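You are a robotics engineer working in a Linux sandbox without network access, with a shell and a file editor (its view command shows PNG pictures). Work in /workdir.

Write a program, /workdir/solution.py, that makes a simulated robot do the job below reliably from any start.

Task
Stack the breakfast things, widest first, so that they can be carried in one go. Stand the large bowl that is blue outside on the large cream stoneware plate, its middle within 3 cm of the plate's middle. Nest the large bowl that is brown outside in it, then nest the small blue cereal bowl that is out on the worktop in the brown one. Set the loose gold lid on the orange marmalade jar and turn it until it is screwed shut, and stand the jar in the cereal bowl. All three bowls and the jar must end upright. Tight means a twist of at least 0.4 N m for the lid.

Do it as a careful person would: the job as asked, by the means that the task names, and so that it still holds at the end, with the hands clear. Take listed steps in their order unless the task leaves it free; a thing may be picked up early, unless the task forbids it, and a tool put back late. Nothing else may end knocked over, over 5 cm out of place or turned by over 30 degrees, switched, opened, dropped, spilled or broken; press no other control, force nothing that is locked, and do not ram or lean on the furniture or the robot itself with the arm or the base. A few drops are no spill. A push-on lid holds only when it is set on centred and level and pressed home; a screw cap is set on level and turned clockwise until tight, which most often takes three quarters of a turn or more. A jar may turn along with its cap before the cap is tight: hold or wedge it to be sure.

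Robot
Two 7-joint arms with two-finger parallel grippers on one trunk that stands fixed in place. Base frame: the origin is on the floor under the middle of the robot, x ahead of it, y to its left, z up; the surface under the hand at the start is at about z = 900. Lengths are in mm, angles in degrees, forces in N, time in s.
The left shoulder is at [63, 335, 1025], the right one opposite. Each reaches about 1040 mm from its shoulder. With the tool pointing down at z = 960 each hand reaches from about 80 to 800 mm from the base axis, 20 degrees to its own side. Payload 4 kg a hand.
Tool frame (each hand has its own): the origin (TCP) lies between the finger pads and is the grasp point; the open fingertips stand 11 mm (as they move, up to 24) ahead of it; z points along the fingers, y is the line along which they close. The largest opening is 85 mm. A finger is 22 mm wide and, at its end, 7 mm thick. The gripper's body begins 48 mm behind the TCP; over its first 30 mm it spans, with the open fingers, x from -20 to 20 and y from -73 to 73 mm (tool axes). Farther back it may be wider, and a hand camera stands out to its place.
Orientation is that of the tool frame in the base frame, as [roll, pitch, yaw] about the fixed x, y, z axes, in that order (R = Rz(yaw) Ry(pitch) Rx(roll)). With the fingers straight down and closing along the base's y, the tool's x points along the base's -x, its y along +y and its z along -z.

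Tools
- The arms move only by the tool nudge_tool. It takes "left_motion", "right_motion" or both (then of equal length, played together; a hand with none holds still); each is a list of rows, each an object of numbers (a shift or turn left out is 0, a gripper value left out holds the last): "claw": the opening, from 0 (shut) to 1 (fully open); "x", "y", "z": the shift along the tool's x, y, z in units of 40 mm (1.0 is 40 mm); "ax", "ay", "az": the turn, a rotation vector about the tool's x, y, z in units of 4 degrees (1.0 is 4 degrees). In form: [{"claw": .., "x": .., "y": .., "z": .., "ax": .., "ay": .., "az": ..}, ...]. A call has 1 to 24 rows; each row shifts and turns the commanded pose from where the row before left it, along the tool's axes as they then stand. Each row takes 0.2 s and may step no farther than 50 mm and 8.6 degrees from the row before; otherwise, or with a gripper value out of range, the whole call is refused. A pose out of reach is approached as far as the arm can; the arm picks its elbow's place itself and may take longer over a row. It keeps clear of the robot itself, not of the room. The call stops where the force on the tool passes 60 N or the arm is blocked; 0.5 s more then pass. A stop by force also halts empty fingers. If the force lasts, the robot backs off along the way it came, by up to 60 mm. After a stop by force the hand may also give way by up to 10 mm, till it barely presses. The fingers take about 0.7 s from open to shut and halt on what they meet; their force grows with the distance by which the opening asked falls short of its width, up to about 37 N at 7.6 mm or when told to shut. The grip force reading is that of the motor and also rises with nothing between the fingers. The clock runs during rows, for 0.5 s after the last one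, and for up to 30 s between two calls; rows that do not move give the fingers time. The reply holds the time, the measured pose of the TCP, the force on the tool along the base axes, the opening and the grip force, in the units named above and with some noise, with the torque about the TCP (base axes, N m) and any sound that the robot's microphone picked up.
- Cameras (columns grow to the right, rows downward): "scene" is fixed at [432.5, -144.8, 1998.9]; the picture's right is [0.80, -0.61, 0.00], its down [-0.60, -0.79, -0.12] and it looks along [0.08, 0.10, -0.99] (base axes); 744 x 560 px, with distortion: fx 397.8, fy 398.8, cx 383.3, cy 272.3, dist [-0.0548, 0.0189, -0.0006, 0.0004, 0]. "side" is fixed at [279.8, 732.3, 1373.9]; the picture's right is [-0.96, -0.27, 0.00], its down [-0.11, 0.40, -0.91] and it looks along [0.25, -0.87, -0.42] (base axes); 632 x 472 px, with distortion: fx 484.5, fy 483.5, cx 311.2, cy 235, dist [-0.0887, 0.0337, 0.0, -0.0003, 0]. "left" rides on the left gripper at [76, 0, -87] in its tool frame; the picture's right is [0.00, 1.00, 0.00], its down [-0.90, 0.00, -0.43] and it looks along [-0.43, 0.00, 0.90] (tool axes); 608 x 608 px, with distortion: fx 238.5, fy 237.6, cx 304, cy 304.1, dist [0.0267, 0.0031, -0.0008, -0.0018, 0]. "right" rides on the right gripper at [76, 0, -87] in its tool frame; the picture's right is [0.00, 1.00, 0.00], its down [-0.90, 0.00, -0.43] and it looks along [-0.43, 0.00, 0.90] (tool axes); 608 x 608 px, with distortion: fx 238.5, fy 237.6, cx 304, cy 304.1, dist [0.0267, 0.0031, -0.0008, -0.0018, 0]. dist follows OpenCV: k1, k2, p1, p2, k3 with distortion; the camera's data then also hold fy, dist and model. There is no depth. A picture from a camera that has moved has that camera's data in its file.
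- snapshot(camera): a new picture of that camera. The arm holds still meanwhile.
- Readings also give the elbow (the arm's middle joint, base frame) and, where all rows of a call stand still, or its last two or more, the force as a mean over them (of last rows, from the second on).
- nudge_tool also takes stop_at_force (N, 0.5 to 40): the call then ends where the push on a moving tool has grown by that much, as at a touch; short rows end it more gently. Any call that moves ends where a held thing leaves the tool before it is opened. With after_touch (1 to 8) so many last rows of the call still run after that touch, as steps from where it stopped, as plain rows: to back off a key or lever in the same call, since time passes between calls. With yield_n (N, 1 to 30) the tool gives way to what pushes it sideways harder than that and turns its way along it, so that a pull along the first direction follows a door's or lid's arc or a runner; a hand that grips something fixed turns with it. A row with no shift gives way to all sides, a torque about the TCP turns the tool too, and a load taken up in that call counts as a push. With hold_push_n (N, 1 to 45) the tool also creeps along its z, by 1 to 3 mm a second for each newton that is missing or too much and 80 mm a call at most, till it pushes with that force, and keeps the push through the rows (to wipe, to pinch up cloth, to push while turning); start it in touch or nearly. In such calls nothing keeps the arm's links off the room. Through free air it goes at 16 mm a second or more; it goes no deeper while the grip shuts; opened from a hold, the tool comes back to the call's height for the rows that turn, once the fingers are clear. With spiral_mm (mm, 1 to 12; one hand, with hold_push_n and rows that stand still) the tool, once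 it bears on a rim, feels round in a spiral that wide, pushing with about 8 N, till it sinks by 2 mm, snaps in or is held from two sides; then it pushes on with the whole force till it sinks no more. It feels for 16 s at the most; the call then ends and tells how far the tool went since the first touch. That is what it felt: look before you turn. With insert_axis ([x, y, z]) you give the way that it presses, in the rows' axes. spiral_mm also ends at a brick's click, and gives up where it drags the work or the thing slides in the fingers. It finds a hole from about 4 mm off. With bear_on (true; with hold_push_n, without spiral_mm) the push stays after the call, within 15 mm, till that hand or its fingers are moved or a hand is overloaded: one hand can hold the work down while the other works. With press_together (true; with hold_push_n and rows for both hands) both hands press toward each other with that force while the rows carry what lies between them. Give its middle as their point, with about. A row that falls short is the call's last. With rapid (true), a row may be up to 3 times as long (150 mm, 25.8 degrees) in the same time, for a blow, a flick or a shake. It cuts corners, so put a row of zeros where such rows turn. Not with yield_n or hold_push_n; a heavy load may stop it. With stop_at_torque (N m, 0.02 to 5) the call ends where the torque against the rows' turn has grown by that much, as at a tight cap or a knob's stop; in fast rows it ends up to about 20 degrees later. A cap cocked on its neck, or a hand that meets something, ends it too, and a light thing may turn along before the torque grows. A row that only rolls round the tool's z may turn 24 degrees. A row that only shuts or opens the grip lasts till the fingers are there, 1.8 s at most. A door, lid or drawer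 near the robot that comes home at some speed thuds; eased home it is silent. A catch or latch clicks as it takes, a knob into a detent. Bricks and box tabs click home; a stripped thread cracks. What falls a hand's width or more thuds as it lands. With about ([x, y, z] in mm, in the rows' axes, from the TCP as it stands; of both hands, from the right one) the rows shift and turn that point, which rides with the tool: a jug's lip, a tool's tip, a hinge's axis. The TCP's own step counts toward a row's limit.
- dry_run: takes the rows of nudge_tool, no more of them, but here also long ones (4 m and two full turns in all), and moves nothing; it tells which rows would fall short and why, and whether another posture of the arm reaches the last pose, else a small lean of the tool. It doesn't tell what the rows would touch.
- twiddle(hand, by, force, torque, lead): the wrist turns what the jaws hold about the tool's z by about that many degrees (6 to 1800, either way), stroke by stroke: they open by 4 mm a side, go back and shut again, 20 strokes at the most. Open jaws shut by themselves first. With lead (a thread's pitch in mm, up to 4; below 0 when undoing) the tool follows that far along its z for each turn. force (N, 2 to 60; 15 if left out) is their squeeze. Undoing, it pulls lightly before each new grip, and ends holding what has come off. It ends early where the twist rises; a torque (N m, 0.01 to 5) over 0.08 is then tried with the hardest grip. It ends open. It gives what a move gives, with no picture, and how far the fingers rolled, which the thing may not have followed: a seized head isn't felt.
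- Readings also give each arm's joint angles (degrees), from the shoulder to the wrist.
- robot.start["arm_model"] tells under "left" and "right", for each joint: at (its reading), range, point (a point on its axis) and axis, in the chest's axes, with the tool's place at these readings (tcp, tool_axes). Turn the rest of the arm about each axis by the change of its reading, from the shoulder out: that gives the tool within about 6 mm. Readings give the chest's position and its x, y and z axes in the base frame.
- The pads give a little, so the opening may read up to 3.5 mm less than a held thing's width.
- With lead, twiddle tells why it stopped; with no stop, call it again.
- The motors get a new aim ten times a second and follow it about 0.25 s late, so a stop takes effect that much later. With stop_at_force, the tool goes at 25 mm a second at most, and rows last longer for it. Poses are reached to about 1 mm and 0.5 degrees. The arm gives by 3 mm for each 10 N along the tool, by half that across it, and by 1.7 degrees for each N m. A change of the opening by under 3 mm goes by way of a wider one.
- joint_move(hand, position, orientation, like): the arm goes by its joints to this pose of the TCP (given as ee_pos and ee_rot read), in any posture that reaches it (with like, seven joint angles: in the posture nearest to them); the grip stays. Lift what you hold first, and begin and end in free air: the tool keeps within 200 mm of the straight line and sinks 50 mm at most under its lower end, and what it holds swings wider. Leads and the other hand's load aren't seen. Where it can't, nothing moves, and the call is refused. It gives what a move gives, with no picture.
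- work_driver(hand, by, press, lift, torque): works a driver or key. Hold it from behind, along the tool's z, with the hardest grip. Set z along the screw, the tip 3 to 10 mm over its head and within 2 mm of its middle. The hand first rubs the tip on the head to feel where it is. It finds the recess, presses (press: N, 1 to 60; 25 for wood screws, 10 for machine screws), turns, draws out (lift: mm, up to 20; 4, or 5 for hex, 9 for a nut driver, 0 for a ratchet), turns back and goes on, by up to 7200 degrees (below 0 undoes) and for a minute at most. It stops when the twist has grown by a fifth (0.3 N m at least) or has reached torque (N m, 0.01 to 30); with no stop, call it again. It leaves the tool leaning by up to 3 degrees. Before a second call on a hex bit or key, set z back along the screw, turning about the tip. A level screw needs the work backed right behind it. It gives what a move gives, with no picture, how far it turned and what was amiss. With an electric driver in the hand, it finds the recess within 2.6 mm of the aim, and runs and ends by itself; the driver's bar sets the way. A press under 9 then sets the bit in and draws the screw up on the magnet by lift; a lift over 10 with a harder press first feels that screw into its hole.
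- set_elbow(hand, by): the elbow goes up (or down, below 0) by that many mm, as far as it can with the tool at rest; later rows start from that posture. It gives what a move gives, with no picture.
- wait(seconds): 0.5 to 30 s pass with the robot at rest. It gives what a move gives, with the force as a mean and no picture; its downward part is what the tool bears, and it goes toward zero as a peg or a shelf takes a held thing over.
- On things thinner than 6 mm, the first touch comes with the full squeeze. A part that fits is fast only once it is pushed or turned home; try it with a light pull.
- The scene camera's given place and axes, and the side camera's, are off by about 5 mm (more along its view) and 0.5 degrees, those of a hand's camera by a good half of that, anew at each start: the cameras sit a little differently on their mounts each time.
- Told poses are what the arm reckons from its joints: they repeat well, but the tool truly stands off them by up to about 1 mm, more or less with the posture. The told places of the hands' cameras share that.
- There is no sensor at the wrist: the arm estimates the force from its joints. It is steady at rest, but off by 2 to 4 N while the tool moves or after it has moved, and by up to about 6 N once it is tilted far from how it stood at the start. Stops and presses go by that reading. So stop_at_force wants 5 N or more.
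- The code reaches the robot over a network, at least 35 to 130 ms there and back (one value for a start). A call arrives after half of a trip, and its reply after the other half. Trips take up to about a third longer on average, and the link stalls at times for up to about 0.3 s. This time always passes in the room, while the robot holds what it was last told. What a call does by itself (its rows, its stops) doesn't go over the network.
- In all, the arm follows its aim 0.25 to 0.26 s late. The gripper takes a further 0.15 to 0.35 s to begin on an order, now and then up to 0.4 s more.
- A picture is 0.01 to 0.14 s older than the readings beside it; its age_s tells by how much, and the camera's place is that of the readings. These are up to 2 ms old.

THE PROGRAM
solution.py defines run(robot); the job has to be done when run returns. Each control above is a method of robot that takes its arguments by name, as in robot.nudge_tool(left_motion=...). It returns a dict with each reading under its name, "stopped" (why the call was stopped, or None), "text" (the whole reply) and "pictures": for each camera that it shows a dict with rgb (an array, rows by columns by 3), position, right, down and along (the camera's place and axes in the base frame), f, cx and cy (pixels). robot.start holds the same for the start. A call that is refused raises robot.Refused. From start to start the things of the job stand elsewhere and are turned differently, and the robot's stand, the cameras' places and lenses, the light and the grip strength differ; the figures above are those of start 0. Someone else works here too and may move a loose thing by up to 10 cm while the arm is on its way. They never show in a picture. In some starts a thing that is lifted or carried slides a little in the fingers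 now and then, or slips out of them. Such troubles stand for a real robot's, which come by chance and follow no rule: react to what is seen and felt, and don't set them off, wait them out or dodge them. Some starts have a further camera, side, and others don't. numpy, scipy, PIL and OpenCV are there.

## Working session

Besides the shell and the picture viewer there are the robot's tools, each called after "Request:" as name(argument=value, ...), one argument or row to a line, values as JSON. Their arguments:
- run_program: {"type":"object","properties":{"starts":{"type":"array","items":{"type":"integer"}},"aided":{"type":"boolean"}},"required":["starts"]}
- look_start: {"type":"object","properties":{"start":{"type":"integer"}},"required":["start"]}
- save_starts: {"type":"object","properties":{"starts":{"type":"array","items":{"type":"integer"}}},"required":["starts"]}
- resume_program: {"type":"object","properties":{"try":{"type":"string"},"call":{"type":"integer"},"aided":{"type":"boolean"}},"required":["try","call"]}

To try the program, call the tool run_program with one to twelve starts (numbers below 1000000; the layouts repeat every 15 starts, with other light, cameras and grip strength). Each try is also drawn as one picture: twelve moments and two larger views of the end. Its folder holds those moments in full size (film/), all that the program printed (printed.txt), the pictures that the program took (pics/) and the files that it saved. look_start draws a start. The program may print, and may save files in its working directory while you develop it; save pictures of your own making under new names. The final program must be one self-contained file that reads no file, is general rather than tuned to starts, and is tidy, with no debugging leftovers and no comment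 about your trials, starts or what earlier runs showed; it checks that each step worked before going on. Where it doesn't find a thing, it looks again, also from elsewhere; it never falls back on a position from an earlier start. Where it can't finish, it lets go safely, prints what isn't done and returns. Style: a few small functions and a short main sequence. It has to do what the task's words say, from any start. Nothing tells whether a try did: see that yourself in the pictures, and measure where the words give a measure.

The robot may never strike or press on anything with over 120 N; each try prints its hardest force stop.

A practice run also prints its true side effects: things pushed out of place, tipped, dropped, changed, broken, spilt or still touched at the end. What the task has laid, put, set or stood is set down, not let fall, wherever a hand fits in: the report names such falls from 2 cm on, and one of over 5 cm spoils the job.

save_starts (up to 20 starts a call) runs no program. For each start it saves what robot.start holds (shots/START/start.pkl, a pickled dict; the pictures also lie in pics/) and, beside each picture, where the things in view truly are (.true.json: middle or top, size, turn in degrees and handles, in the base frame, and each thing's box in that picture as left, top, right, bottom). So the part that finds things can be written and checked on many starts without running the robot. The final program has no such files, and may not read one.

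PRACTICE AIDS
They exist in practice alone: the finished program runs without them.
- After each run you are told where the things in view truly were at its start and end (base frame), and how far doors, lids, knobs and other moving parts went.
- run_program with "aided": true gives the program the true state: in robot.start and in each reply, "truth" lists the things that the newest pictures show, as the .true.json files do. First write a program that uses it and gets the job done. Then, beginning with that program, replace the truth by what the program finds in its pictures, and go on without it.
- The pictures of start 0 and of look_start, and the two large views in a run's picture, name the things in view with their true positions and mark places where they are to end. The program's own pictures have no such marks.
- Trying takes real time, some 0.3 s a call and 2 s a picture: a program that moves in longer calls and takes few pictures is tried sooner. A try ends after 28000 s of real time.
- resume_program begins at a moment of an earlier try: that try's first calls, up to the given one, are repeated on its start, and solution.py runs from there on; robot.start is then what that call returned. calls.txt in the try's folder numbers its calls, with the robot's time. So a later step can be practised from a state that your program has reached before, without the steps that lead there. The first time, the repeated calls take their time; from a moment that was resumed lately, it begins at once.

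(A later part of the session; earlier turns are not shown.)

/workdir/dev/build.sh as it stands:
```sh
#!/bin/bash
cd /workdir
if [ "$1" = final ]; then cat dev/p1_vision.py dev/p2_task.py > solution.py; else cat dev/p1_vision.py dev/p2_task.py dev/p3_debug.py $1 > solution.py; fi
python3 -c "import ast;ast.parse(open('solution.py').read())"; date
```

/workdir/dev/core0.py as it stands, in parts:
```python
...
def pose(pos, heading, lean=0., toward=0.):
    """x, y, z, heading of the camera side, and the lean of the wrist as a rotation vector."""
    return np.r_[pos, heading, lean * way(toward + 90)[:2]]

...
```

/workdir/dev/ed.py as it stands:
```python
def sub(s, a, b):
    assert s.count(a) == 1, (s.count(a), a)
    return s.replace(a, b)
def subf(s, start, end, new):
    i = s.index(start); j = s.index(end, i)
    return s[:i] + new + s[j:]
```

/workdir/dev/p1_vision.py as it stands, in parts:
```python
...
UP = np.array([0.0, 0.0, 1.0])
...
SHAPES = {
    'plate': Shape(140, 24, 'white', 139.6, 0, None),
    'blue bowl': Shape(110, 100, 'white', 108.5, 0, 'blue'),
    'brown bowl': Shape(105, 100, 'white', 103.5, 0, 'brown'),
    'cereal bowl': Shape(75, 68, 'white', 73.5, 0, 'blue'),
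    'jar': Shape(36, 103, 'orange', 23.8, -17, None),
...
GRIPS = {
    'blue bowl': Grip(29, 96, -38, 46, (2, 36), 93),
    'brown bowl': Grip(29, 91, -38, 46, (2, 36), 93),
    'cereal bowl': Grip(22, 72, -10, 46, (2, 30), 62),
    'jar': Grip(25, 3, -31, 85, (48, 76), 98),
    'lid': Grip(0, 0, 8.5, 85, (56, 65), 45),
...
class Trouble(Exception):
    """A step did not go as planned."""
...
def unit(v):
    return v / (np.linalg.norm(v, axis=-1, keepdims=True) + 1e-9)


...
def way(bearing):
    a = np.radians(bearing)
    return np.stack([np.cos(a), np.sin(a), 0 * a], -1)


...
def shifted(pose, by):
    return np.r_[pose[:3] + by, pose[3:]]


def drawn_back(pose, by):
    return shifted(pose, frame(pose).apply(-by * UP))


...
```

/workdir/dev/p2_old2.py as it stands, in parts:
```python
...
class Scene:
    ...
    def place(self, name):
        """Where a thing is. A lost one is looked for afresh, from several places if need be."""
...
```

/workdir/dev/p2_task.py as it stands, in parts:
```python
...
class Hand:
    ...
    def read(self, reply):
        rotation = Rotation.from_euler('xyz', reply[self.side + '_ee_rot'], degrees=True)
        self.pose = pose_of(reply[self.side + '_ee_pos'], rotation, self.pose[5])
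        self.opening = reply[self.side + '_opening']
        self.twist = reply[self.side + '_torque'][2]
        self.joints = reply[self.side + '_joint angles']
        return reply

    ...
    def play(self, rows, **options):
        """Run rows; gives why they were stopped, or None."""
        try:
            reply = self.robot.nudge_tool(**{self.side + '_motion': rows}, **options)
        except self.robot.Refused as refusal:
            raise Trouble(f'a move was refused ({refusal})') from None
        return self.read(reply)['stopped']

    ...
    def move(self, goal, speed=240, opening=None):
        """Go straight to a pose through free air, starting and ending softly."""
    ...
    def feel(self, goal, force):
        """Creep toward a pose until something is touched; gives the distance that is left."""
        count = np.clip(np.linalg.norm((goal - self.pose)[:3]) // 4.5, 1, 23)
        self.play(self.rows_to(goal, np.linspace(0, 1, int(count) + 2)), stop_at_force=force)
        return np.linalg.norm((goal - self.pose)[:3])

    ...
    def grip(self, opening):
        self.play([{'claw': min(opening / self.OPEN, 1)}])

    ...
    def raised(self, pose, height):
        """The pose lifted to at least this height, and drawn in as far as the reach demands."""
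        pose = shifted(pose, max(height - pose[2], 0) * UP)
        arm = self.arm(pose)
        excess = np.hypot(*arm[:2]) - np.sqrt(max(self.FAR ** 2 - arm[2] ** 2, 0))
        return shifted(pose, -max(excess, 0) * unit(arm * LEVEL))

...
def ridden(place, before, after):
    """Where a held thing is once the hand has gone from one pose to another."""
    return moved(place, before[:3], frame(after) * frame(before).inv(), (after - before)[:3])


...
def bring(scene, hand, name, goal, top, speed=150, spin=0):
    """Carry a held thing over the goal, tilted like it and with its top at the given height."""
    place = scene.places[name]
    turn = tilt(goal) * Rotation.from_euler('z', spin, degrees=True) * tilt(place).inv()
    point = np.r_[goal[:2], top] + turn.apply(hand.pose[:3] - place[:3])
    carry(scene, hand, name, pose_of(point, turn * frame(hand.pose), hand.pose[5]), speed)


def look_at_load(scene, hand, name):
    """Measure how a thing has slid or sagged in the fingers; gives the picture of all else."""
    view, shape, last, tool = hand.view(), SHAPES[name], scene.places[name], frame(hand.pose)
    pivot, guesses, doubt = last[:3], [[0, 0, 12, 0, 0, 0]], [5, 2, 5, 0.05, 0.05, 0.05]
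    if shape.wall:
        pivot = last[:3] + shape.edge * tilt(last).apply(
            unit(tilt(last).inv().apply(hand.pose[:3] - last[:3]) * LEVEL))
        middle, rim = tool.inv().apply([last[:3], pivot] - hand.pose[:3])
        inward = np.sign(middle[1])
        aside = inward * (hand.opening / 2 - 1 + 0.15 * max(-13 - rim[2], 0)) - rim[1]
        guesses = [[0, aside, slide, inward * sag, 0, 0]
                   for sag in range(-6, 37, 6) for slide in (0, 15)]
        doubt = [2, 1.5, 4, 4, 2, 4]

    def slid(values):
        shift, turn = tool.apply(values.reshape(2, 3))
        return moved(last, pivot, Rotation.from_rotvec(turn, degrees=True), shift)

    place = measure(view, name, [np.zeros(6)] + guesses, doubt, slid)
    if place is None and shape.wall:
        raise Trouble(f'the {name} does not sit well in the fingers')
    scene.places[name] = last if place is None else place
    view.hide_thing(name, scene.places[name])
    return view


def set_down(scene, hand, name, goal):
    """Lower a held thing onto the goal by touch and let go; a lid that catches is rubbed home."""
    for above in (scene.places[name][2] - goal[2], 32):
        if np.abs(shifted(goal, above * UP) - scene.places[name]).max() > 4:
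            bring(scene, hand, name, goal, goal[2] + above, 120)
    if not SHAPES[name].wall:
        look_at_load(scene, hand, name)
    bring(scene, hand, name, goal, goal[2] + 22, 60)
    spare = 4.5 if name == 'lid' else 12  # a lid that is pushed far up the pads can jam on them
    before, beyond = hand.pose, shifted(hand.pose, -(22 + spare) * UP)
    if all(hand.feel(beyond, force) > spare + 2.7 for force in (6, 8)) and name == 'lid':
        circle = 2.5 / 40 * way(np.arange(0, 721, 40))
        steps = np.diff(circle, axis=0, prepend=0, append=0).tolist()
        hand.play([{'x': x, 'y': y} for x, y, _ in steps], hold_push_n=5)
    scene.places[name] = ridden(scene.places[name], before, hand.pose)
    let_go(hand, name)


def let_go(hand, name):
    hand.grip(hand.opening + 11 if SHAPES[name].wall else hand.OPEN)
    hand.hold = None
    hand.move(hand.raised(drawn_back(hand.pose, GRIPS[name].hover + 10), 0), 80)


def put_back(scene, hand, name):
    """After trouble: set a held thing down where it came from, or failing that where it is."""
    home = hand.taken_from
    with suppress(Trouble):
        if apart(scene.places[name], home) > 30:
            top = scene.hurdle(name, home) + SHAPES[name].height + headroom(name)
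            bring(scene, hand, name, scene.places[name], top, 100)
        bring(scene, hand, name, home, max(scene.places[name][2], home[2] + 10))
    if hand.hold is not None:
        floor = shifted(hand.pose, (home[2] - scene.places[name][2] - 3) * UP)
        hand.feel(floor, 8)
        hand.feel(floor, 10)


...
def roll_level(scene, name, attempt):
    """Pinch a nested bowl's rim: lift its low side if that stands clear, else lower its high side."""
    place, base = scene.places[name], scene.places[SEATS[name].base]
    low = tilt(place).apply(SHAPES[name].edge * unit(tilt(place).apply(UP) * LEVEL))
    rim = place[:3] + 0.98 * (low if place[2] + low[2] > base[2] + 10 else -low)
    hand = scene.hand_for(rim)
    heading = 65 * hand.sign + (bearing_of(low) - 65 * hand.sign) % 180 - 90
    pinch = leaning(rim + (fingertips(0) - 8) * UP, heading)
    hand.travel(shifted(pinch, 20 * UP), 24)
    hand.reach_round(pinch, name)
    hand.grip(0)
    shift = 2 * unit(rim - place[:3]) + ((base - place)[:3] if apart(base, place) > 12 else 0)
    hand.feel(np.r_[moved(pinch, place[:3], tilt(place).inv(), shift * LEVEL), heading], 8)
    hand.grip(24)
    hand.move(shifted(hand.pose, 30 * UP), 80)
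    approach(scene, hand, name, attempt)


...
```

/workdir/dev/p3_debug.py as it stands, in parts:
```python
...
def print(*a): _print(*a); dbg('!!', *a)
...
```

```bash
cd /workdir && cat dev/p1_vision.py; cat dev/p3_debug.py
```

```text
"""Stack plate, three bowls and the closed marmalade jar.

Lengths are in mm and angles in degrees, in the base frame.
A thing's place is [x, y, z, tilt x, tilt y]: the middle of its top circle and its tilt as a
rotation vector. A hand's pose is [x, y, z, lean x, lean y, heading]: the TCP, the lean from
straight down as a rotation vector, and the bearing of the side that carries the camera.
"""
from collections import namedtuple
from contextlib import suppress

import cv2
import numpy as np
from scipy.optimize import least_squares
from scipy.spatial.transform import Rotation

WORKTOP = 900.0
UP = np.array([0.0, 0.0, 1.0])
LEVEL = 1 - UP

# edge: radius of the outline that shows in the cue; depth: how far that outline reaches down
# (below 0: it is a bore); wall: the colour outside.
Shape = namedtuple('Shape', 'radius height cue edge depth wall')
SHAPES = {
    'plate': Shape(140, 24, 'white', 139.6, 0, None),
    'blue bowl': Shape(110, 100, 'white', 108.5, 0, 'blue'),
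    'brown bowl': Shape(105, 100, 'white', 103.5, 0, 'brown'),
    'cereal bowl': Shape(75, 68, 'white', 73.5, 0, 'blue'),
    'jar': Shape(36, 103, 'orange', 23.8, -17, None),
    'lid': Shape(31, 14, 'gold', 29.4, 13, None),
    'closed jar': Shape(36, 107, 'gold', 29.4, 13, None),
}

# lean: of the wrist; out, above: the TCP from the middle of the thing's top; opening: before the
# grip; width: the openings that mean a hold; hover: how far back the hand stops to look.
Grip = namedtuple('Grip', 'lean out above opening width hover')
GRIPS = {
    'blue bowl': Grip(29, 96, -38, 46, (2, 36), 93),
    'brown bowl': Grip(29, 91, -38, 46, (2, 36), 93),
    'cereal bowl': Grip(22, 72, -10, 46, (2, 30), 62),
    'jar': Grip(25, 3, -31, 85, (48, 76), 98),
    'lid': Grip(0, 0, 8.5, 85, (56, 65), 45),
    'closed jar': Grip(25, 3, -34, 85, (48, 76), 94),
}

# mark: what shows of the base past the held thing; rise: of the thing's top over that of its base;
# play: how far off the middle it may end. A nested bowl is let go tipped (tip) and shifted (back)
# away from the fingers, which have no room between the walls.
Seat = namedtuple('Seat', 'base mark rise play tip back')
SEATS = {
    'blue bowl': Seat('plate', 'plate', 84, 12, 0, 0),
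    'brown bowl': Seat('blue bowl', 'blue bowl', 26, 15, 21, -3),
    'cereal bowl': Seat('brown bowl', 'brown bowl', -22, 15, 12, 8),
    'lid': Seat('jar', 'jar', 6, 6, 0, 0),
    'closed jar': Seat('cereal bowl', 'brown bowl', 48, 12, 0, 0),
}

HEADSPACE = 35  # from the jar's mouth down to the marmalade
CLOSE, WIDE = (12, 8, 4, 3), (24, 16, 10, 8, 6, 4, 3)  # pixels searched for edges, round by round


class Trouble(Exception):
    """A step did not go as planned."""


# ---------------------------------------------------------------- geometry

def unit(v):
    return v / (np.linalg.norm(v, axis=-1, keepdims=True) + 1e-9)


def ramp(v, zero, one):
    return np.clip((v - zero) / (one - zero), 0, 1)


def way(bearing):
    a = np.radians(bearing)
    return np.stack([np.cos(a), np.sin(a), 0 * a], -1)


def bearing_of(v):
    return np.degrees(np.arctan2(v[1], v[0]))


def apart(a, b):
    return float(np.hypot(a[0] - b[0], a[1] - b[1]))


def tilt(place):
    return Rotation.from_rotvec([place[3], place[4], 0], degrees=True)


def slant(place):
    return float(np.hypot(place[3], place[4]))


def frame(pose):
    return tilt(pose) * Rotation.from_euler('xz', [180, pose[5]], degrees=True)


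def place_of(point, axis):
    angle = np.degrees(np.arctan2(np.hypot(*axis[:2]), axis[2]))
    return np.r_[point, angle * unit(np.array([-axis[1], axis[0]]))]


def pose_of(point, rotation, near_heading):
    place = place_of(point, rotation.apply(-UP))
    heading = bearing_of((tilt(place).inv() * rotation).apply([1, 0, 0]))
    return np.r_[place, near_heading + (heading - near_heading + 180) % 360 - 180]


def moved(place, pivot, turn, shift):
    """The place after a turn about a pivot and a shift."""
    return place_of(pivot + shift + turn.apply(place[:3] - pivot), (turn * tilt(place)).apply(UP))


def leaning(point, heading, lean=0, toward=0):
    """The pose at a point with the wrist leaning toward a bearing."""
    return np.r_[point, lean * way(toward + 90)[:2], heading]


def shifted(pose, by):
    return np.r_[pose[:3] + by, pose[3:]]


def drawn_back(pose, by):
    return shifted(pose, frame(pose).apply(-by * UP))


def fingertips(opening):
    """How far the fingertips stand ahead of the TCP: they swing on an arc."""
    return np.sqrt(57.5 ** 2 - (opening / 2 - 5.5) ** 2) - 33


# ---------------------------------------------------------------- pictures

def disc(radius):
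    return cv2.getStructuringElement(cv2.MORPH_ELLIPSE, (2 * int(radius) + 1,) * 2)


class View:
    """One picture: its camera and its colour cues."""

    def __init__(self, picture):
        self.picture = picture
        self.eye = np.array(picture['position'], float)
        self.axes = np.array([picture['right'], picture['down'], picture['along']], float)
        light = np.log(cv2.GaussianBlur(picture['rgb'].astype(np.float32), (0, 0), 0.7) + 8)
        pale = light[light.min(2) >= np.percentile(light.min(2), 60)]
        light -= np.median(pale - pale[:, 1:2], 0)
        red, yellow = light[..., 0] - light[..., 1], light[..., 1] - light[..., 2]
        self.cues = {
            'white': light.min(2),
            'dark': -light.max(2),
            'gold': (ramp(yellow, 0.1, 0.55) * ramp(red, -0.2, -0.04)
                     * ramp(red - 0.35 * yellow, 0.22, 0.08)),
            'orange': ramp(red, 0.2, 0.55) * ramp(yellow - 0.4 * red, 0, 0.25),
            'blue': ramp(-red - yellow, 0.3, 0.7),
            'brown': ramp(red, 0.1, 0.25) * ramp(yellow, 0.05, 0.2),
        }
        bright = ramp(light[..., 0] - np.percentile(light[..., 0], 70), -0.2, 0.1)
        self.cues['marmalade'] = ramp(self.cues['orange'], 0, 0.5) * bright

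    def project(self, points):
        x, y, z = np.moveaxis((points - self.eye) @ self.axes.T, -1, 0)
        z = np.maximum(z, 0.3 * np.hypot(x, y) + 1e-6)
        x, y, p = x / z, y / z, self.picture
        k1, k2, p1, p2, k3 = p.get('dist', np.zeros(5))
        r = x * x + y * y
        gain = 1 + r * (k1 + r * (k2 + r * k3))
        u = x * gain + 2 * p1 * x * y + p2 * (r + 2 * x * x)
        v = y * gain + p1 * (r + 2 * y * y) + 2 * p2 * x * y
        return np.stack([p['f'] * u + p['cx'], p.get('fy', p['f']) * v + p['cy']], -1)

    def sample(self, cue, pixels):
        """The cue at a grid of pixels; NaN where nothing is seen."""
        return cv2.remap(self.cues[cue], pixels.astype(np.float32), None, cv2.INTER_LINEAR,
                         borderMode=cv2.BORDER_CONSTANT, borderValue=np.nan)

    def hide(self, points):
        """Leave out what lies behind the hull of these points."""
        mask = np.zeros(self.cues['white'].shape, np.uint8)
        cv2.fillConvexPoly(mask, cv2.convexHull(self.project(points).astype(np.int32)), 1)
        mask = cv2.dilate(mask, np.ones((7, 7))) > 0
        for cue in self.cues.values():
            cue[mask] = np.nan

    def hide_thing(self, name, place):
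        ring = (SHAPES[name].radius + 2) * way(np.arange(0, 360, 6))
        belly = 0.85 * ring - SHAPES[name].height / 2 * UP
        self.hide(place[:3] + tilt(place).apply(np.vstack([ring, belly])))

    def hide_gripper(self, pose, opening):
        y, z = opening / 2, fingertips(opening)
        parts = ((11, [(y, z), (y + 8, z), (y, z - 40), (y + 16, z - 25)]),
                 (12, [(y + 10, z - 40), (y + 31, z - 45), (74, -72), (40, -72)]),
                 (20, [(y + 2, z - 40), (y + 14, z - 40), (25, -78), (5, -78)]),
                 (32, [(0, -62), (38, -62), (38, -80), (0, -80)]))
        for side in (-1, 1):
            for half, profile in parts:
                corners = [(x, side * b, c) for x in (-half, half) for b, c in profile]
                self.hide(pose[:3] + frame(pose).apply(corners))


def fit_outline(view, cue, outline, guess, doubt, reaches):
    """Fit outline(values) -> (points, tangents) to edges where the cue rises toward the inside.

    Gives the values, the share of the outline that is in view and the share of that on edges.
    """
    values = guess = np.array(guess, float)
    for reach in reaches:
        points, tangents = outline(values)
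        pixels = view.project(points)
        inward = unit(view.project(points + tangents) - pixels)[:, ::-1] * [1, -1]
        steps = np.arange(-reach - 1, reach + 1.1, 0.5)
        profile = view.sample(cue, pixels[:, None] + steps[:, None] * inward[:, None])
        rise, steps = profile[:, 2:] - profile[:, :-2], steps[1:-1]
        seen = np.isfinite(rise[:, np.abs(steps) <= 3]).all(1)
        rise = np.maximum(np.nan_to_num(rise), 0)
        dip = profile - np.fmin.accumulate(profile[:, ::-1], 1)[:, ::-1]
        doubtful = 0.5 * (steps / reach) ** 2 + np.nan_to_num(dip[:, 2:]) / 0.4
        best = np.argmax(np.tanh(rise / 0.3) * np.exp(-doubtful), 1)
        weight = rise ** 2 * (np.abs(steps - steps[best, None]) <= 1)
        edges = pixels + (weight @ steps / (weight.sum(1) + 1e-12))[:, None] * inward
        found = seen & (weight.max(1) > 0.04 ** 2)

        def misses(v):
            return ((view.project(outline(v)[0]) - edges) * inward).sum(1)[found]

        def residuals(v):
            miss = misses(v) * 3 / reach
            return np.r_[np.sign(miss) * np.sqrt(np.log1p(miss ** 2)), (v - guess) / doubt]

        values = least_squares(residuals, values, ftol=1e-4).x
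    return values, seen.mean(), (np.abs(misses(values)) < 2).sum() / max(seen.sum(), 1)


def mount_error(view, pose, opening):
    """How far a hand's camera is off its told place, from the outline of the finger pads."""
    lines = [(np.array([7, opening / 2, 0]), np.array([-6, opening / 2, 0]), 8),
             (np.array([-11, opening / 2, -7]), np.array([-11, opening / 2, -34]), 14)]
    points = np.vstack([np.linspace(a, b, n) * [1, side, 1] + fingertips(opening) * UP
                        for side in (-1, 1) for a, b, n in lines])
    tangents = np.vstack([np.tile(side * unit(b - a), (n, 1))
                          for side in (-1, 1) for a, b, n in lines])
    tool = frame(pose)
    error, _, match = fit_outline(
        view, 'dark', lambda e: (pose[:3] + tool.apply(points - e), tool.apply(tangents)),
        np.zeros(3), 4, (14, 8, 4, 2))
    return error if match > 0.8 else None


def measure(view, name, guesses, doubt, placed=np.asarray):
    """A thing's place, as placed(values) fitted to its outline; None if it is not seen.

    The further guesses are tried only where the first one does not fit well.
    """
    shape, outward = SHAPES[name], way(np.arange(0, 360, 3))
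    along = way(np.arange(0, 360, 3) + 90)

    def outline(values):
        place = placed(values)
        axes = tilt(place).as_matrix().T
        points = place[:3] + shape.edge * outward @ axes
        facing = ((view.eye - points) * (outward @ axes)).sum(1)
        lower = (facing * shape.depth > 0)[:, None]
        return points - lower * abs(shape.depth) * axes[2], along @ axes

    fits = [fit_outline(view, shape.cue, outline, guesses[0], doubt, CLOSE)]
    if fits[0][1] < 0.27 or fits[0][2] < 0.8:
        fits += [fit_outline(view, shape.cue, outline, guess, doubt, reaches)
                 for guess in guesses[1:] for reaches in (CLOSE, WIDE)]
    values, seen, match = max(fits, key=lambda fit: fit[1] * (fit[2] - 0.6))
    return placed(values) if seen > 0.2 and match > 0.65 else None


def likeness(view, shape, grid, cell):
    """For each point of a level grid: how much of the outline round it is matched, and seen."""
    cue = view.sample(shape.cue, view.project(grid))
    slope = np.gradient(cv2.GaussianBlur(cue, (5, 5), 1.1))[::-1]
    strength = np.sqrt(slope[0] ** 2 + slope[1] ** 2 + 0.04 ** 2)
    span = np.arange(-(shape.edge // cell) - 2, shape.edge // cell + 3) * cell
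    x, y = np.meshgrid(span, span)
    ring = ramp(np.abs(np.hypot(x, y) - shape.edge), 1.5 * cell, 0)
    ring /= ring.sum()
    matched = sum(cv2.filter2D(np.nan_to_num(s / strength), -1, -ring * along / shape.edge)
                  for s, along in zip(slope, (x, y)))
    return matched, cv2.filter2D(np.isfinite(strength).astype(np.float32), -1, ring)


def filling(view, grid, cell):
    """Like likeness, for the jar: its glass hardly shows, so go by the patch of marmalade."""
    cue = view.sample('marmalade', view.project(grid - HEADSPACE * UP))
    seen = np.isfinite(cue).astype(np.float32)

    def mean(values, radius):
        patch = disc(radius / cell)
        return cv2.filter2D(np.nan_to_num(values), -1, patch / patch.sum())

    return 1.4 * (mean(cue, 30) - mean(cue, 66)), mean(seen, 30)


def wall_colour(view, shape, grid):
    """For each point of a level grid: whether a bowl's wall there has the colour, and is seen."""
    toward = unit((view.eye - grid) * LEVEL)
    wall = grid + 0.93 * shape.radius * toward - 0.22 * shape.height * UP
    colour = view.sample(shape.wall, view.project(wall))
    seen = np.isfinite(colour) & ((unit(view.eye - wall) * toward).sum(-1) > 0.45)
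    return np.where(seen, colour, 0), seen


def search(views, name, middle, spread, cell=3.0):
    """The likeliest place of an upright thing whose top is level with middle, and its score."""
    shape = SHAPES[name]
    x, y = np.meshgrid(*(np.arange(-s - shape.radius, s + shape.radius, cell) for s in spread))
    grid = middle[:3] + np.stack([x, y, 0 * x], -1)
    matched, seen = zip(*(filling(view, grid, cell) if name == 'jar'
                          else likeness(view, shape, grid, cell) for view in views))
    slack = np.ones((5, 5) if len(views) > 1 else (1, 1))
    score = sum(0.7 * cv2.dilate(m, slack) + 0.3 * m for m in matched) / (sum(seen) + 0.2)
    if shape.wall:
        coloured, seen = zip(*(wall_colour(view, shape, grid) for view in views))
        score *= 0.3 + 0.7 * (sum(coloured) + 0.12) / (sum(seen) + 0.2)
    score[(np.abs(x) > spread[0]) | (np.abs(y) > spread[1])] = 0
    best = np.unravel_index(np.argmax(score), score.shape)
    return np.r_[grid[best], 0, 0], score[best]



# DEBUG
import pickle
np.set_printoptions(precision=1, suppress=True, linewidth=200)
TRUE = {}
_print, _dbg = print, open('dbg.txt', 'w')
def dbg(*a): _print(*a, file=_dbg, flush=True)
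def print(*a): _print(*a); dbg('!!', *a)
def _name(o):
    if 'centre' not in o: return None
    n = o['name']
    if n == 'serving bowl': return 'blue bowl' if max(o['size']) > 215 else 'brown bowl'
    return {'large stoneware plate': 'plate', 'orange marmalade jar': 'jar'}.get(n, n)
class Spy:
    def __init__(s, robot):
        s.r = robot; s.start = robot.start; s.Refused = robot.Refused; s.n = 0; s.log = []; s.note(robot.start)
    def note(s, r):
        s.last = r
        t = r.get('truth') or []
        if r.get('pictures'):
            for o in t:
                if _name(o) in SHAPES: TRUE[_name(o)] = o
            s.log.append(dict({k: v for k, v in r.items() if k not in ('pictures', 'text')}, call=s.n, cams=list(r['pictures']), eyes=[np.array(p['position']) for p in r['pictures'].values()]))
            pickle.dump(s.log, open('log.pkl', 'wb'))
    def __getattr__(s, f):
        def call(**kw):
            r = getattr(s.r, f)(**kw); s.n += 1; s.note(r)
            if f == 'snapshot': dbg(f'#{s.n} snap', kw['camera']); return r
            h = kw.get('hand') or ('left' if 'left_motion' in kw else 'right')
            extra = [l for l in r['text'].split('\n') if not l.startswith(('left_', 'right_', 'chest', 'time_s', 'truth', 'stopped')) and 'joints allow' not in l]
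            import sys
            fr = sys._getframe(1); names = []
            while fr and len(names) < 4: names.append(fr.f_code.co_name); fr = fr.f_back
            st = r['stopped'] or ''
            if 'changed by as much' in st: st = 'TOUCH'
            dbg(f'#{s.n}', r['time_s'], h[0], '<'.join(names[1:3]), np.array(r[h + '_ee_pos']), 'F', np.array(r[h + '_contact_force']), 'Tz', r[h + '_torque'][2], 'o', r[h + '_opening'], r[h + '_finger_force'], 'j', np.round(r[h + '_joint angles']).astype(int).tolist(), st[:300], ' '.join(extra)[:300])
            return r
        return call
_measure, _search, _run = measure, search, run
def _true(name):
    o = TRUE.get('lid' if name == 'closed jar' else name)
    if not o: return ''
    return f"TRUE {np.array(o['centre']).astype(int)} top {o['centre'][2] + (7 if name == 'closed jar' else SHAPES[name].height / 2)} tilt {o['tilt']} yaw {o['yaw']}"
_fit, FITS = fit_outline, []
def fit_outline(*a):
    r = _fit(*a); FITS.append(r); return r
def measure(view, name, guesses, doubt, placed=np.asarray):
    FITS.clear()
    p = _measure(view, name, guesses, doubt, placed)
    b = max(FITS, key=lambda f: f[1] * (f[2] - .6))
    g = np.array(guesses[0]) if placed is np.asarray else placed(np.zeros(6))
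    dbg('    ' + 'HM'[placed is np.asarray], name, g, '->', p, f'seen {b[1]:.2f} match {b[2]:.2f} n{len(FITS)}', _true(name)); return p
def search(views, name, *a, **k):
    p, sc = _search(views, name, *a, **k)
    dbg('    S', name, len(views), p[:3], round(float(sc), 2)); return p, sc
def run(robot):
    _run(Spy(robot))
```

```bash
cd /workdir && grep -c "H lid" runs/02[159]*/dbg.txt | awk -F: '{s+=$2} END{print s}'; grep "H lid.*None" runs/02[159]*/dbg.txt | cut -c1-220; cat dev/slides.py; python3 dev/slides.py '029*' | cut -c1-200 | head -40
```

```text
218
runs/021_start26/dbg.txt:    H lid [ 632.7  129.5 1046.6    0.     0. ] -> None seen 0.74 match 0.00 n3 TRUE [ 631  129 1078] top 1085.0 tilt 0 yaw -90.0
runs/021_start26/dbg.txt:    H lid [ 438.9   93.2 1062.9   -0.2   -0.2] -> None seen 0.73 match 0.00 n3 TRUE [ 438   93 1094] top 1101.0 tilt 0 yaw -109.0
runs/021_start26/dbg.txt:    H lid [ 463.6  165.7 1040.6   -0.2   -0. ] -> None seen 0.88 match 0.27 n3 TRUE [ 462  166 1072] top 1079.0 tilt 0 yaw -109.0
# true moves of held things in the tool frame between pictures
import sys,re,glob,pickle,numpy as np
sys.path.insert(0,'dev'); from util import name_of,readpic; from ov import picfile
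import json
for run in sorted(glob.glob('runs/'+sys.argv[1])):
    try: L=open(run+'/dbg.txt').read().split('\n'); log={e['call']:e for e in pickle.load(open(run+'/log.pkl','rb'))}
    except: continue
    prev=None; call=0; out=''
    for l in L:
        if l.startswith('#'):
            call=int(l.split()[0][1:])
            if 'grip<' in l: prev=None
        m=re.match(r'\s+H ([a-z ]+) \[.*TRUE \[(.*?)\] top \S+ tilt (\d+)',l)
        if m and call in log:
            p=json.load(open(picfile(run,call)[:-4]+'.json'))
            R=np.array([p['right'],p['down'],p['along']]).T@np.array([[0,1,0],[-.9,0,-.43],[-.43,0,.9]])/np.array([.99745,1,.99745])
            rel=R.T@(np.array([float(x) for x in m[2].split()])-p['position'])+[76,0,-87]
            if prev is not None and np.abs(rel-prev).max()>2.5: out+=f" | {m[1]} #{call} {np.round(rel-prev).astype(int).tolist()} t{m[3]}"
            prev=rel
    if out: print(run[5:],out)
029_start35  | blue bowl #18 [1, -2, 3] t2 | brown bowl #43 [1, 5, 5] t4
029_start37  | cereal bowl #99 [0, -1, 8] t4 | closed jar #256 [-5, -1, 5] t2
029_start42  | cereal bowl #89 [-1, 0, 5] t1
029_start43  | cereal bowl #84 [1, 1, 3] t1 | lid #143 [1, 0, -7] t1
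029_start44  | blue bowl #15 [1, -2, 3] t9 | brown bowl #42 [1, 5, 6] t5 | cereal bowl #89 [-2, 1, 3] t1
```

```bash
cd /workdir && cp dev/p2_task.py dev/p2_task.bak029 && cat > tmp/e1.py <<'EOF'
import sys; sys.path.insert(0,'dev')
from ed import *
s=open('dev/p2_task.py').read()
s=sub(s,"shift = 2 * unit(rim - place[:3]) + (","shift = 2 * unit(low) + (")
s=sub(s,'''    pivot, guesses, doubt = last[:3], [[0, 0, 12, 0, 0, 0]], [5, 2, 5, 0.05, 0.05, 0.05]
''','''    pivot, doubt = last[:3], [5, 2, 5, 0.05, 0.05, 0.05]
    guesses = [[0, 0, slide, 0, 0, 0] for slide in ((-12, -24, -36) if name == 'lid' else (12,))]
''')
s=sub(s,'''    if place is None and shape.wall:
        raise Trouble(f'the {name} does not sit well in the fingers')
    scene.places[name] = last if place is None else place
''','''    scene.places[name] = last if place is None else place
    ridden_up = name == 'lid' and scene.places[name][2] > hand.pose[2] + 4
    if ridden_up or place is None and 'jar' not in name:
        raise Trouble(f'the {name} does not sit well in the fingers')
''')
s=subf(s,'def set_down(','def put_back(','''def set_down(scene, hand, name, goal):
    """Lower a held thing onto the goal by touch and let go."""
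    for above in (scene.places[name][2] - goal[2], 32):
        if np.abs(shifted(goal, above * UP) - scene.places[name]).max() > 4:
            bring(scene, hand, name, goal, goal[2] + above, 120)
    if not SHAPES[name].wall:
        look_at_load(scene, hand, name)
    bring(scene, hand, name, goal, goal[2] + 22, 60)
    spare = 4.5 if name == 'lid' else 12  # a lid that is pushed far up the pads can jam on them
    before, beyond = hand.pose, shifted(hand.pose, -(22 + spare) * UP)
    caught = all(hand.feel(beyond, force) > spare + 2.7 for force in (6, 8))
    if caught and name == 'lid':
        rub_home(hand)
    scene.places[name] = ridden(scene.places[name], before, hand.pose)
    let_go(hand, name)


def rub_home(hand):
    """Press lightly and go round in small circles, so that the lid finds the neck."""
    circle = 2.5 / 40 * way(np.arange(0, 721, 40))
    steps = np.diff(circle, axis=0, prepend=0, append=0).tolist()
    hand.play([{'x': x, 'y': y} for x, y, _ in steps], hold_push_n=5)


def let_go(hand, name):
    """Open and draw back. The lid may cling to a pad, so the pads first slide down past it."""
    if name == 'lid' and hand.hold is not None:
        hand.grip(hand.opening + 4)
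        hand.feel(shifted(hand.pose, -3 * UP), 8)
    hand.grip(hand.opening + 11 if SHAPES[name].wall else hand.OPEN)
    hand.hold = None
    hand.move(hand.raised(drawn_back(hand.pose, GRIPS[name].hover + 10), 0), 80)


''')
open('dev/p2_task.py','w').write(s)
EOF
python3 tmp/e1.py && dev/build.sh && grep "M lid" runs/029_start3[0157]/dbg.txt | cut -c1-200
```

```text
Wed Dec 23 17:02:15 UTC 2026
runs/029_start30/dbg.txt:    M lid [624. 127. 914.   0.   0.] -> [630.1 130.5 914.2   0.    0. ] seen 1.00 match 0.97 n1 TRUE [630 130 907] top 914.0 tilt 0 yaw -90.0
runs/029_start30/dbg.txt:    M lid [ 467.8  187.5 1007.4   -0.2   -0.3] -> [ 467.4  187.7 1006.5   -0.2   -0.3] seen 1.00 match 1.00 n1 TRUE [ 468  188 1002] top 1009.0 tilt 0 yaw -90.0
runs/029_start31/dbg.txt:    M lid [627. 190. 914.   0.   0.] -> [627.9 177.5 922.6  -0.   -0. ] seen 1.00 match 1.00 n1 TRUE [630 180 907] top 914.0 tilt 0 yaw -90.0
runs/029_start31/dbg.txt:    M lid [627.9 177.5 922.6  -0.   -0. ] -> [630.1 178.4 915.5   0.   -0. ] seen 1.00 match 0.99 n1 TRUE [630 180 907] top 914.0 tilt 0 yaw -90.0
runs/029_start31/dbg.txt:    M lid [ 506.8  243.  1007.4    0.1   -0.3] -> [ 506.4  242.7 1007.4    0.1   -0.3] seen 1.00 match 1.00 n1 TRUE [ 507  246 1002] top 1009.0 tilt 0 yaw -89.0
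runs/029_start35/dbg.txt:    M lid [573. 181. 914.   0.   0.] -> [580.4 181.6 914.6   0.    0. ] seen 1.00 match 1.00 n1 TRUE [580 180 907] top 914.0 tilt 0 yaw -90.0
runs/029_start35/dbg.txt:    M lid [ 406.4  249.9 1009.1   -0.2    0.4] -> [ 405.9  249.7 1008.    -0.2    0.4] seen 1.00 match 0.97 n1 TRUE [ 405  248 1002] top 1009.0 tilt 0 yaw -84.0
runs/029_start37/dbg.txt:    M lid [627. 178. 914.   0.   0.] -> [629.7 178.6 913.9   0.    0. ] seen 1.00 match 0.97 n1 TRUE [630 180 907] top 914.0 tilt 0 yaw -90.0
runs/029_start37/dbg.txt:    M lid [ 522.4  254.7 1008.2   -0.1    0. ] -> [ 521.9  253.9 1007.3   -0.1    0. ] seen 1.00 match 0.99 n1 TRUE [ 522  256 1002] top 1009.0 tilt 0 yaw -89.0
```

```bash
cd /workdir && grep -n -B3 -A3 "M lid \[627. 190" runs/029_start31/dbg.txt | cut -c1-160; cat dev/ov.py
```

```text
16-#9 26.4 l move<travel [ 558.   138.4 1110.9] F [-2.8  1.7 -1.3] Tz -0.04 o 85.2 0.0 j [19, 32, -4, 51, 2, 97, -87]  
17-#10 snap left
18-    S lid 1 [628. 177. 914.] 0.82
19:    M lid [627. 190. 914.   0.   0.] -> [627.9 177.5 922.6  -0.   -0. ] seen 1.00 match 1.00 n1 TRUE [630 180 907] top 914.0 tilt 0 yaw -90.0
20-#11 29.2 l move<travel [ 344.9  320.6 1111.1] F [-2.7  1.8 -0.5] Tz 0.09 o 46.4 0.2 j [1, -20, 17, 117, -18, 64, -34]  
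21-#12 30.9 l move<travel [ 346.   321.1 1042.4] F [-2.   1.6  0.1] Tz 0.14 o 46.4 0.1 j [2, -17, 20, 128, -22, 52, -27]  
22-#13 snap left
# overlay: python3 dev/ov.py run call[,call..]  -> draws guesses/results of the M lines after these snapshots
import sys,re,glob,pickle; sys.path.insert(0,'dev')
from util import *; from mont import mont
exec(open('dev/p1_vision.py').read())
def picfile(run,call,cam=None):
    log=pickle.load(open(f'{run}/log.pkl','rb'))
    e=[e for e in log if e['call']==call][0]; cam=cam or e['cams'][0]
    k=[x for x in log if cam in x['cams']].index(e) if False else [x['call'] for x in log if cam in x['cams']].index(call)
    return sorted(glob.glob(f'{run}/pics/*_{cam}.png'))[k]
def nums(s): return np.array([float(x) for x in re.findall(r'-?\d+\.?\d*',s)])
if __name__=='__main__':
    run=glob.glob('runs/'+sys.argv[1])[0]; L=open(run+'/dbg.txt').read().split('\n'); ims=[]
    for call in map(int,sys.argv[2].split(',')):
        p=readpic(picfile(run,call)); im=p['rgb'][...,::-1].copy(); v=View(p)
        i=[k for k,l in enumerate(L) if l.startswith(f'#{call} ')][0]+1
        while L[i].startswith('    '):
            m=re.match(r'\s+[MH] ([a-z ]+) \[(.*?)\] -> (None|\[.*?\])',L[i]); i+=1
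            if not m: continue
            for txt,col in((m[2],(0,0,255)),(m[3],(0,255,0))):
                if txt=='None': continue
                pl=nums(txt)
                for q in v.project(pl[:3]+tilt(pl).apply(SHAPES[m[1]].edge*way(np.arange(0,360,4)))): cv2.circle(im,tuple(np.round(q).astype(int).tolist()),1,col,-1)
        cv2.putText(im,str(call),(5,25),0,0.8,(0,255,255),2); ims.append(im)
    mont(ims,min(len(ims),int(sys.argv[3]) if len(sys.argv)>3 else 3),'tmp/ov.png',(608,608))
```

```bash
cd /workdir && python3 dev/ov.py 029_start31 10 && python3 -c "
import cv2
im=cv2.imread('tmp/ov.png'); print(im.shape)
c=cv2.resize(im[120:272,250:402],(608,608),interpolation=cv2.INTER_CUBIC)
import numpy as np
cv2.imwrite('tmp/ov.png',np.hstack([im,c]))"; head -16 runs/029_start31/dbg.txt | cut -c1-120
```

```text
(608, 608, 3)
    S plate 3 [428. -54. 924.] 0.73
    S blue bowl 3 [ 461.  240. 1000.] 0.67
    S brown bowl 3 [ 415. -433. 1000.] 0.63
    S cereal bowl 3 [796. 182. 968.] 0.73
    S jar 3 [ 628.   50. 1003.] 0.72
    S lid 3 [633. 187. 914.] 0.6
#1 6.2 r move<travel [ 348.3 -269.  1224.4] F [-0.5  0.  -0.2] Tz 0.03 o 85.2 0.1 j [15, -6, 4, 79, -1, 100, 46]  
#2 11.6 r move<travel [ 361.  -369.9 1219.7] F [-1.2  0.1  1.3] Tz 0.01 o 85.2 0.1 j [-6, -8, 8, 83, -7, 95, -52]  
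#3 16.9 l move<travel [ 348.4  266.6 1205.4] F [-2.6  1.2  0.7] Tz -0.03 o 85.2 0.0 j [18, -6, 6, 84, -1, 96, 46]  
#4 22.3 l move<travel [ 360.1  370.  1220.1] F [-1.9  0.9  0.2] Tz -0.02 o 85.2 0.0 j [-4, -8, 10, 83, -7, 95, -52]  
#5 snap left
#6 snap right
#7 snap scene
    S lid 3 [627. 190. 914.] 0.82
#8 25.5 l move<travel [ 559.5  138.7 1108.1] F [-2.2  1.8 -1.4] Tz 0.06 o 85.2 0.0 j [19, 32, -4, 51, 2, 97, -87]  
#9 26.4 l move<travel [ 558.   138.4 1110.9] F [-2.8  1.7 -1.3] Tz -0.04 o 85.2 0.0 j [19, 32, -4, 51, 2, 97, -87]  
```

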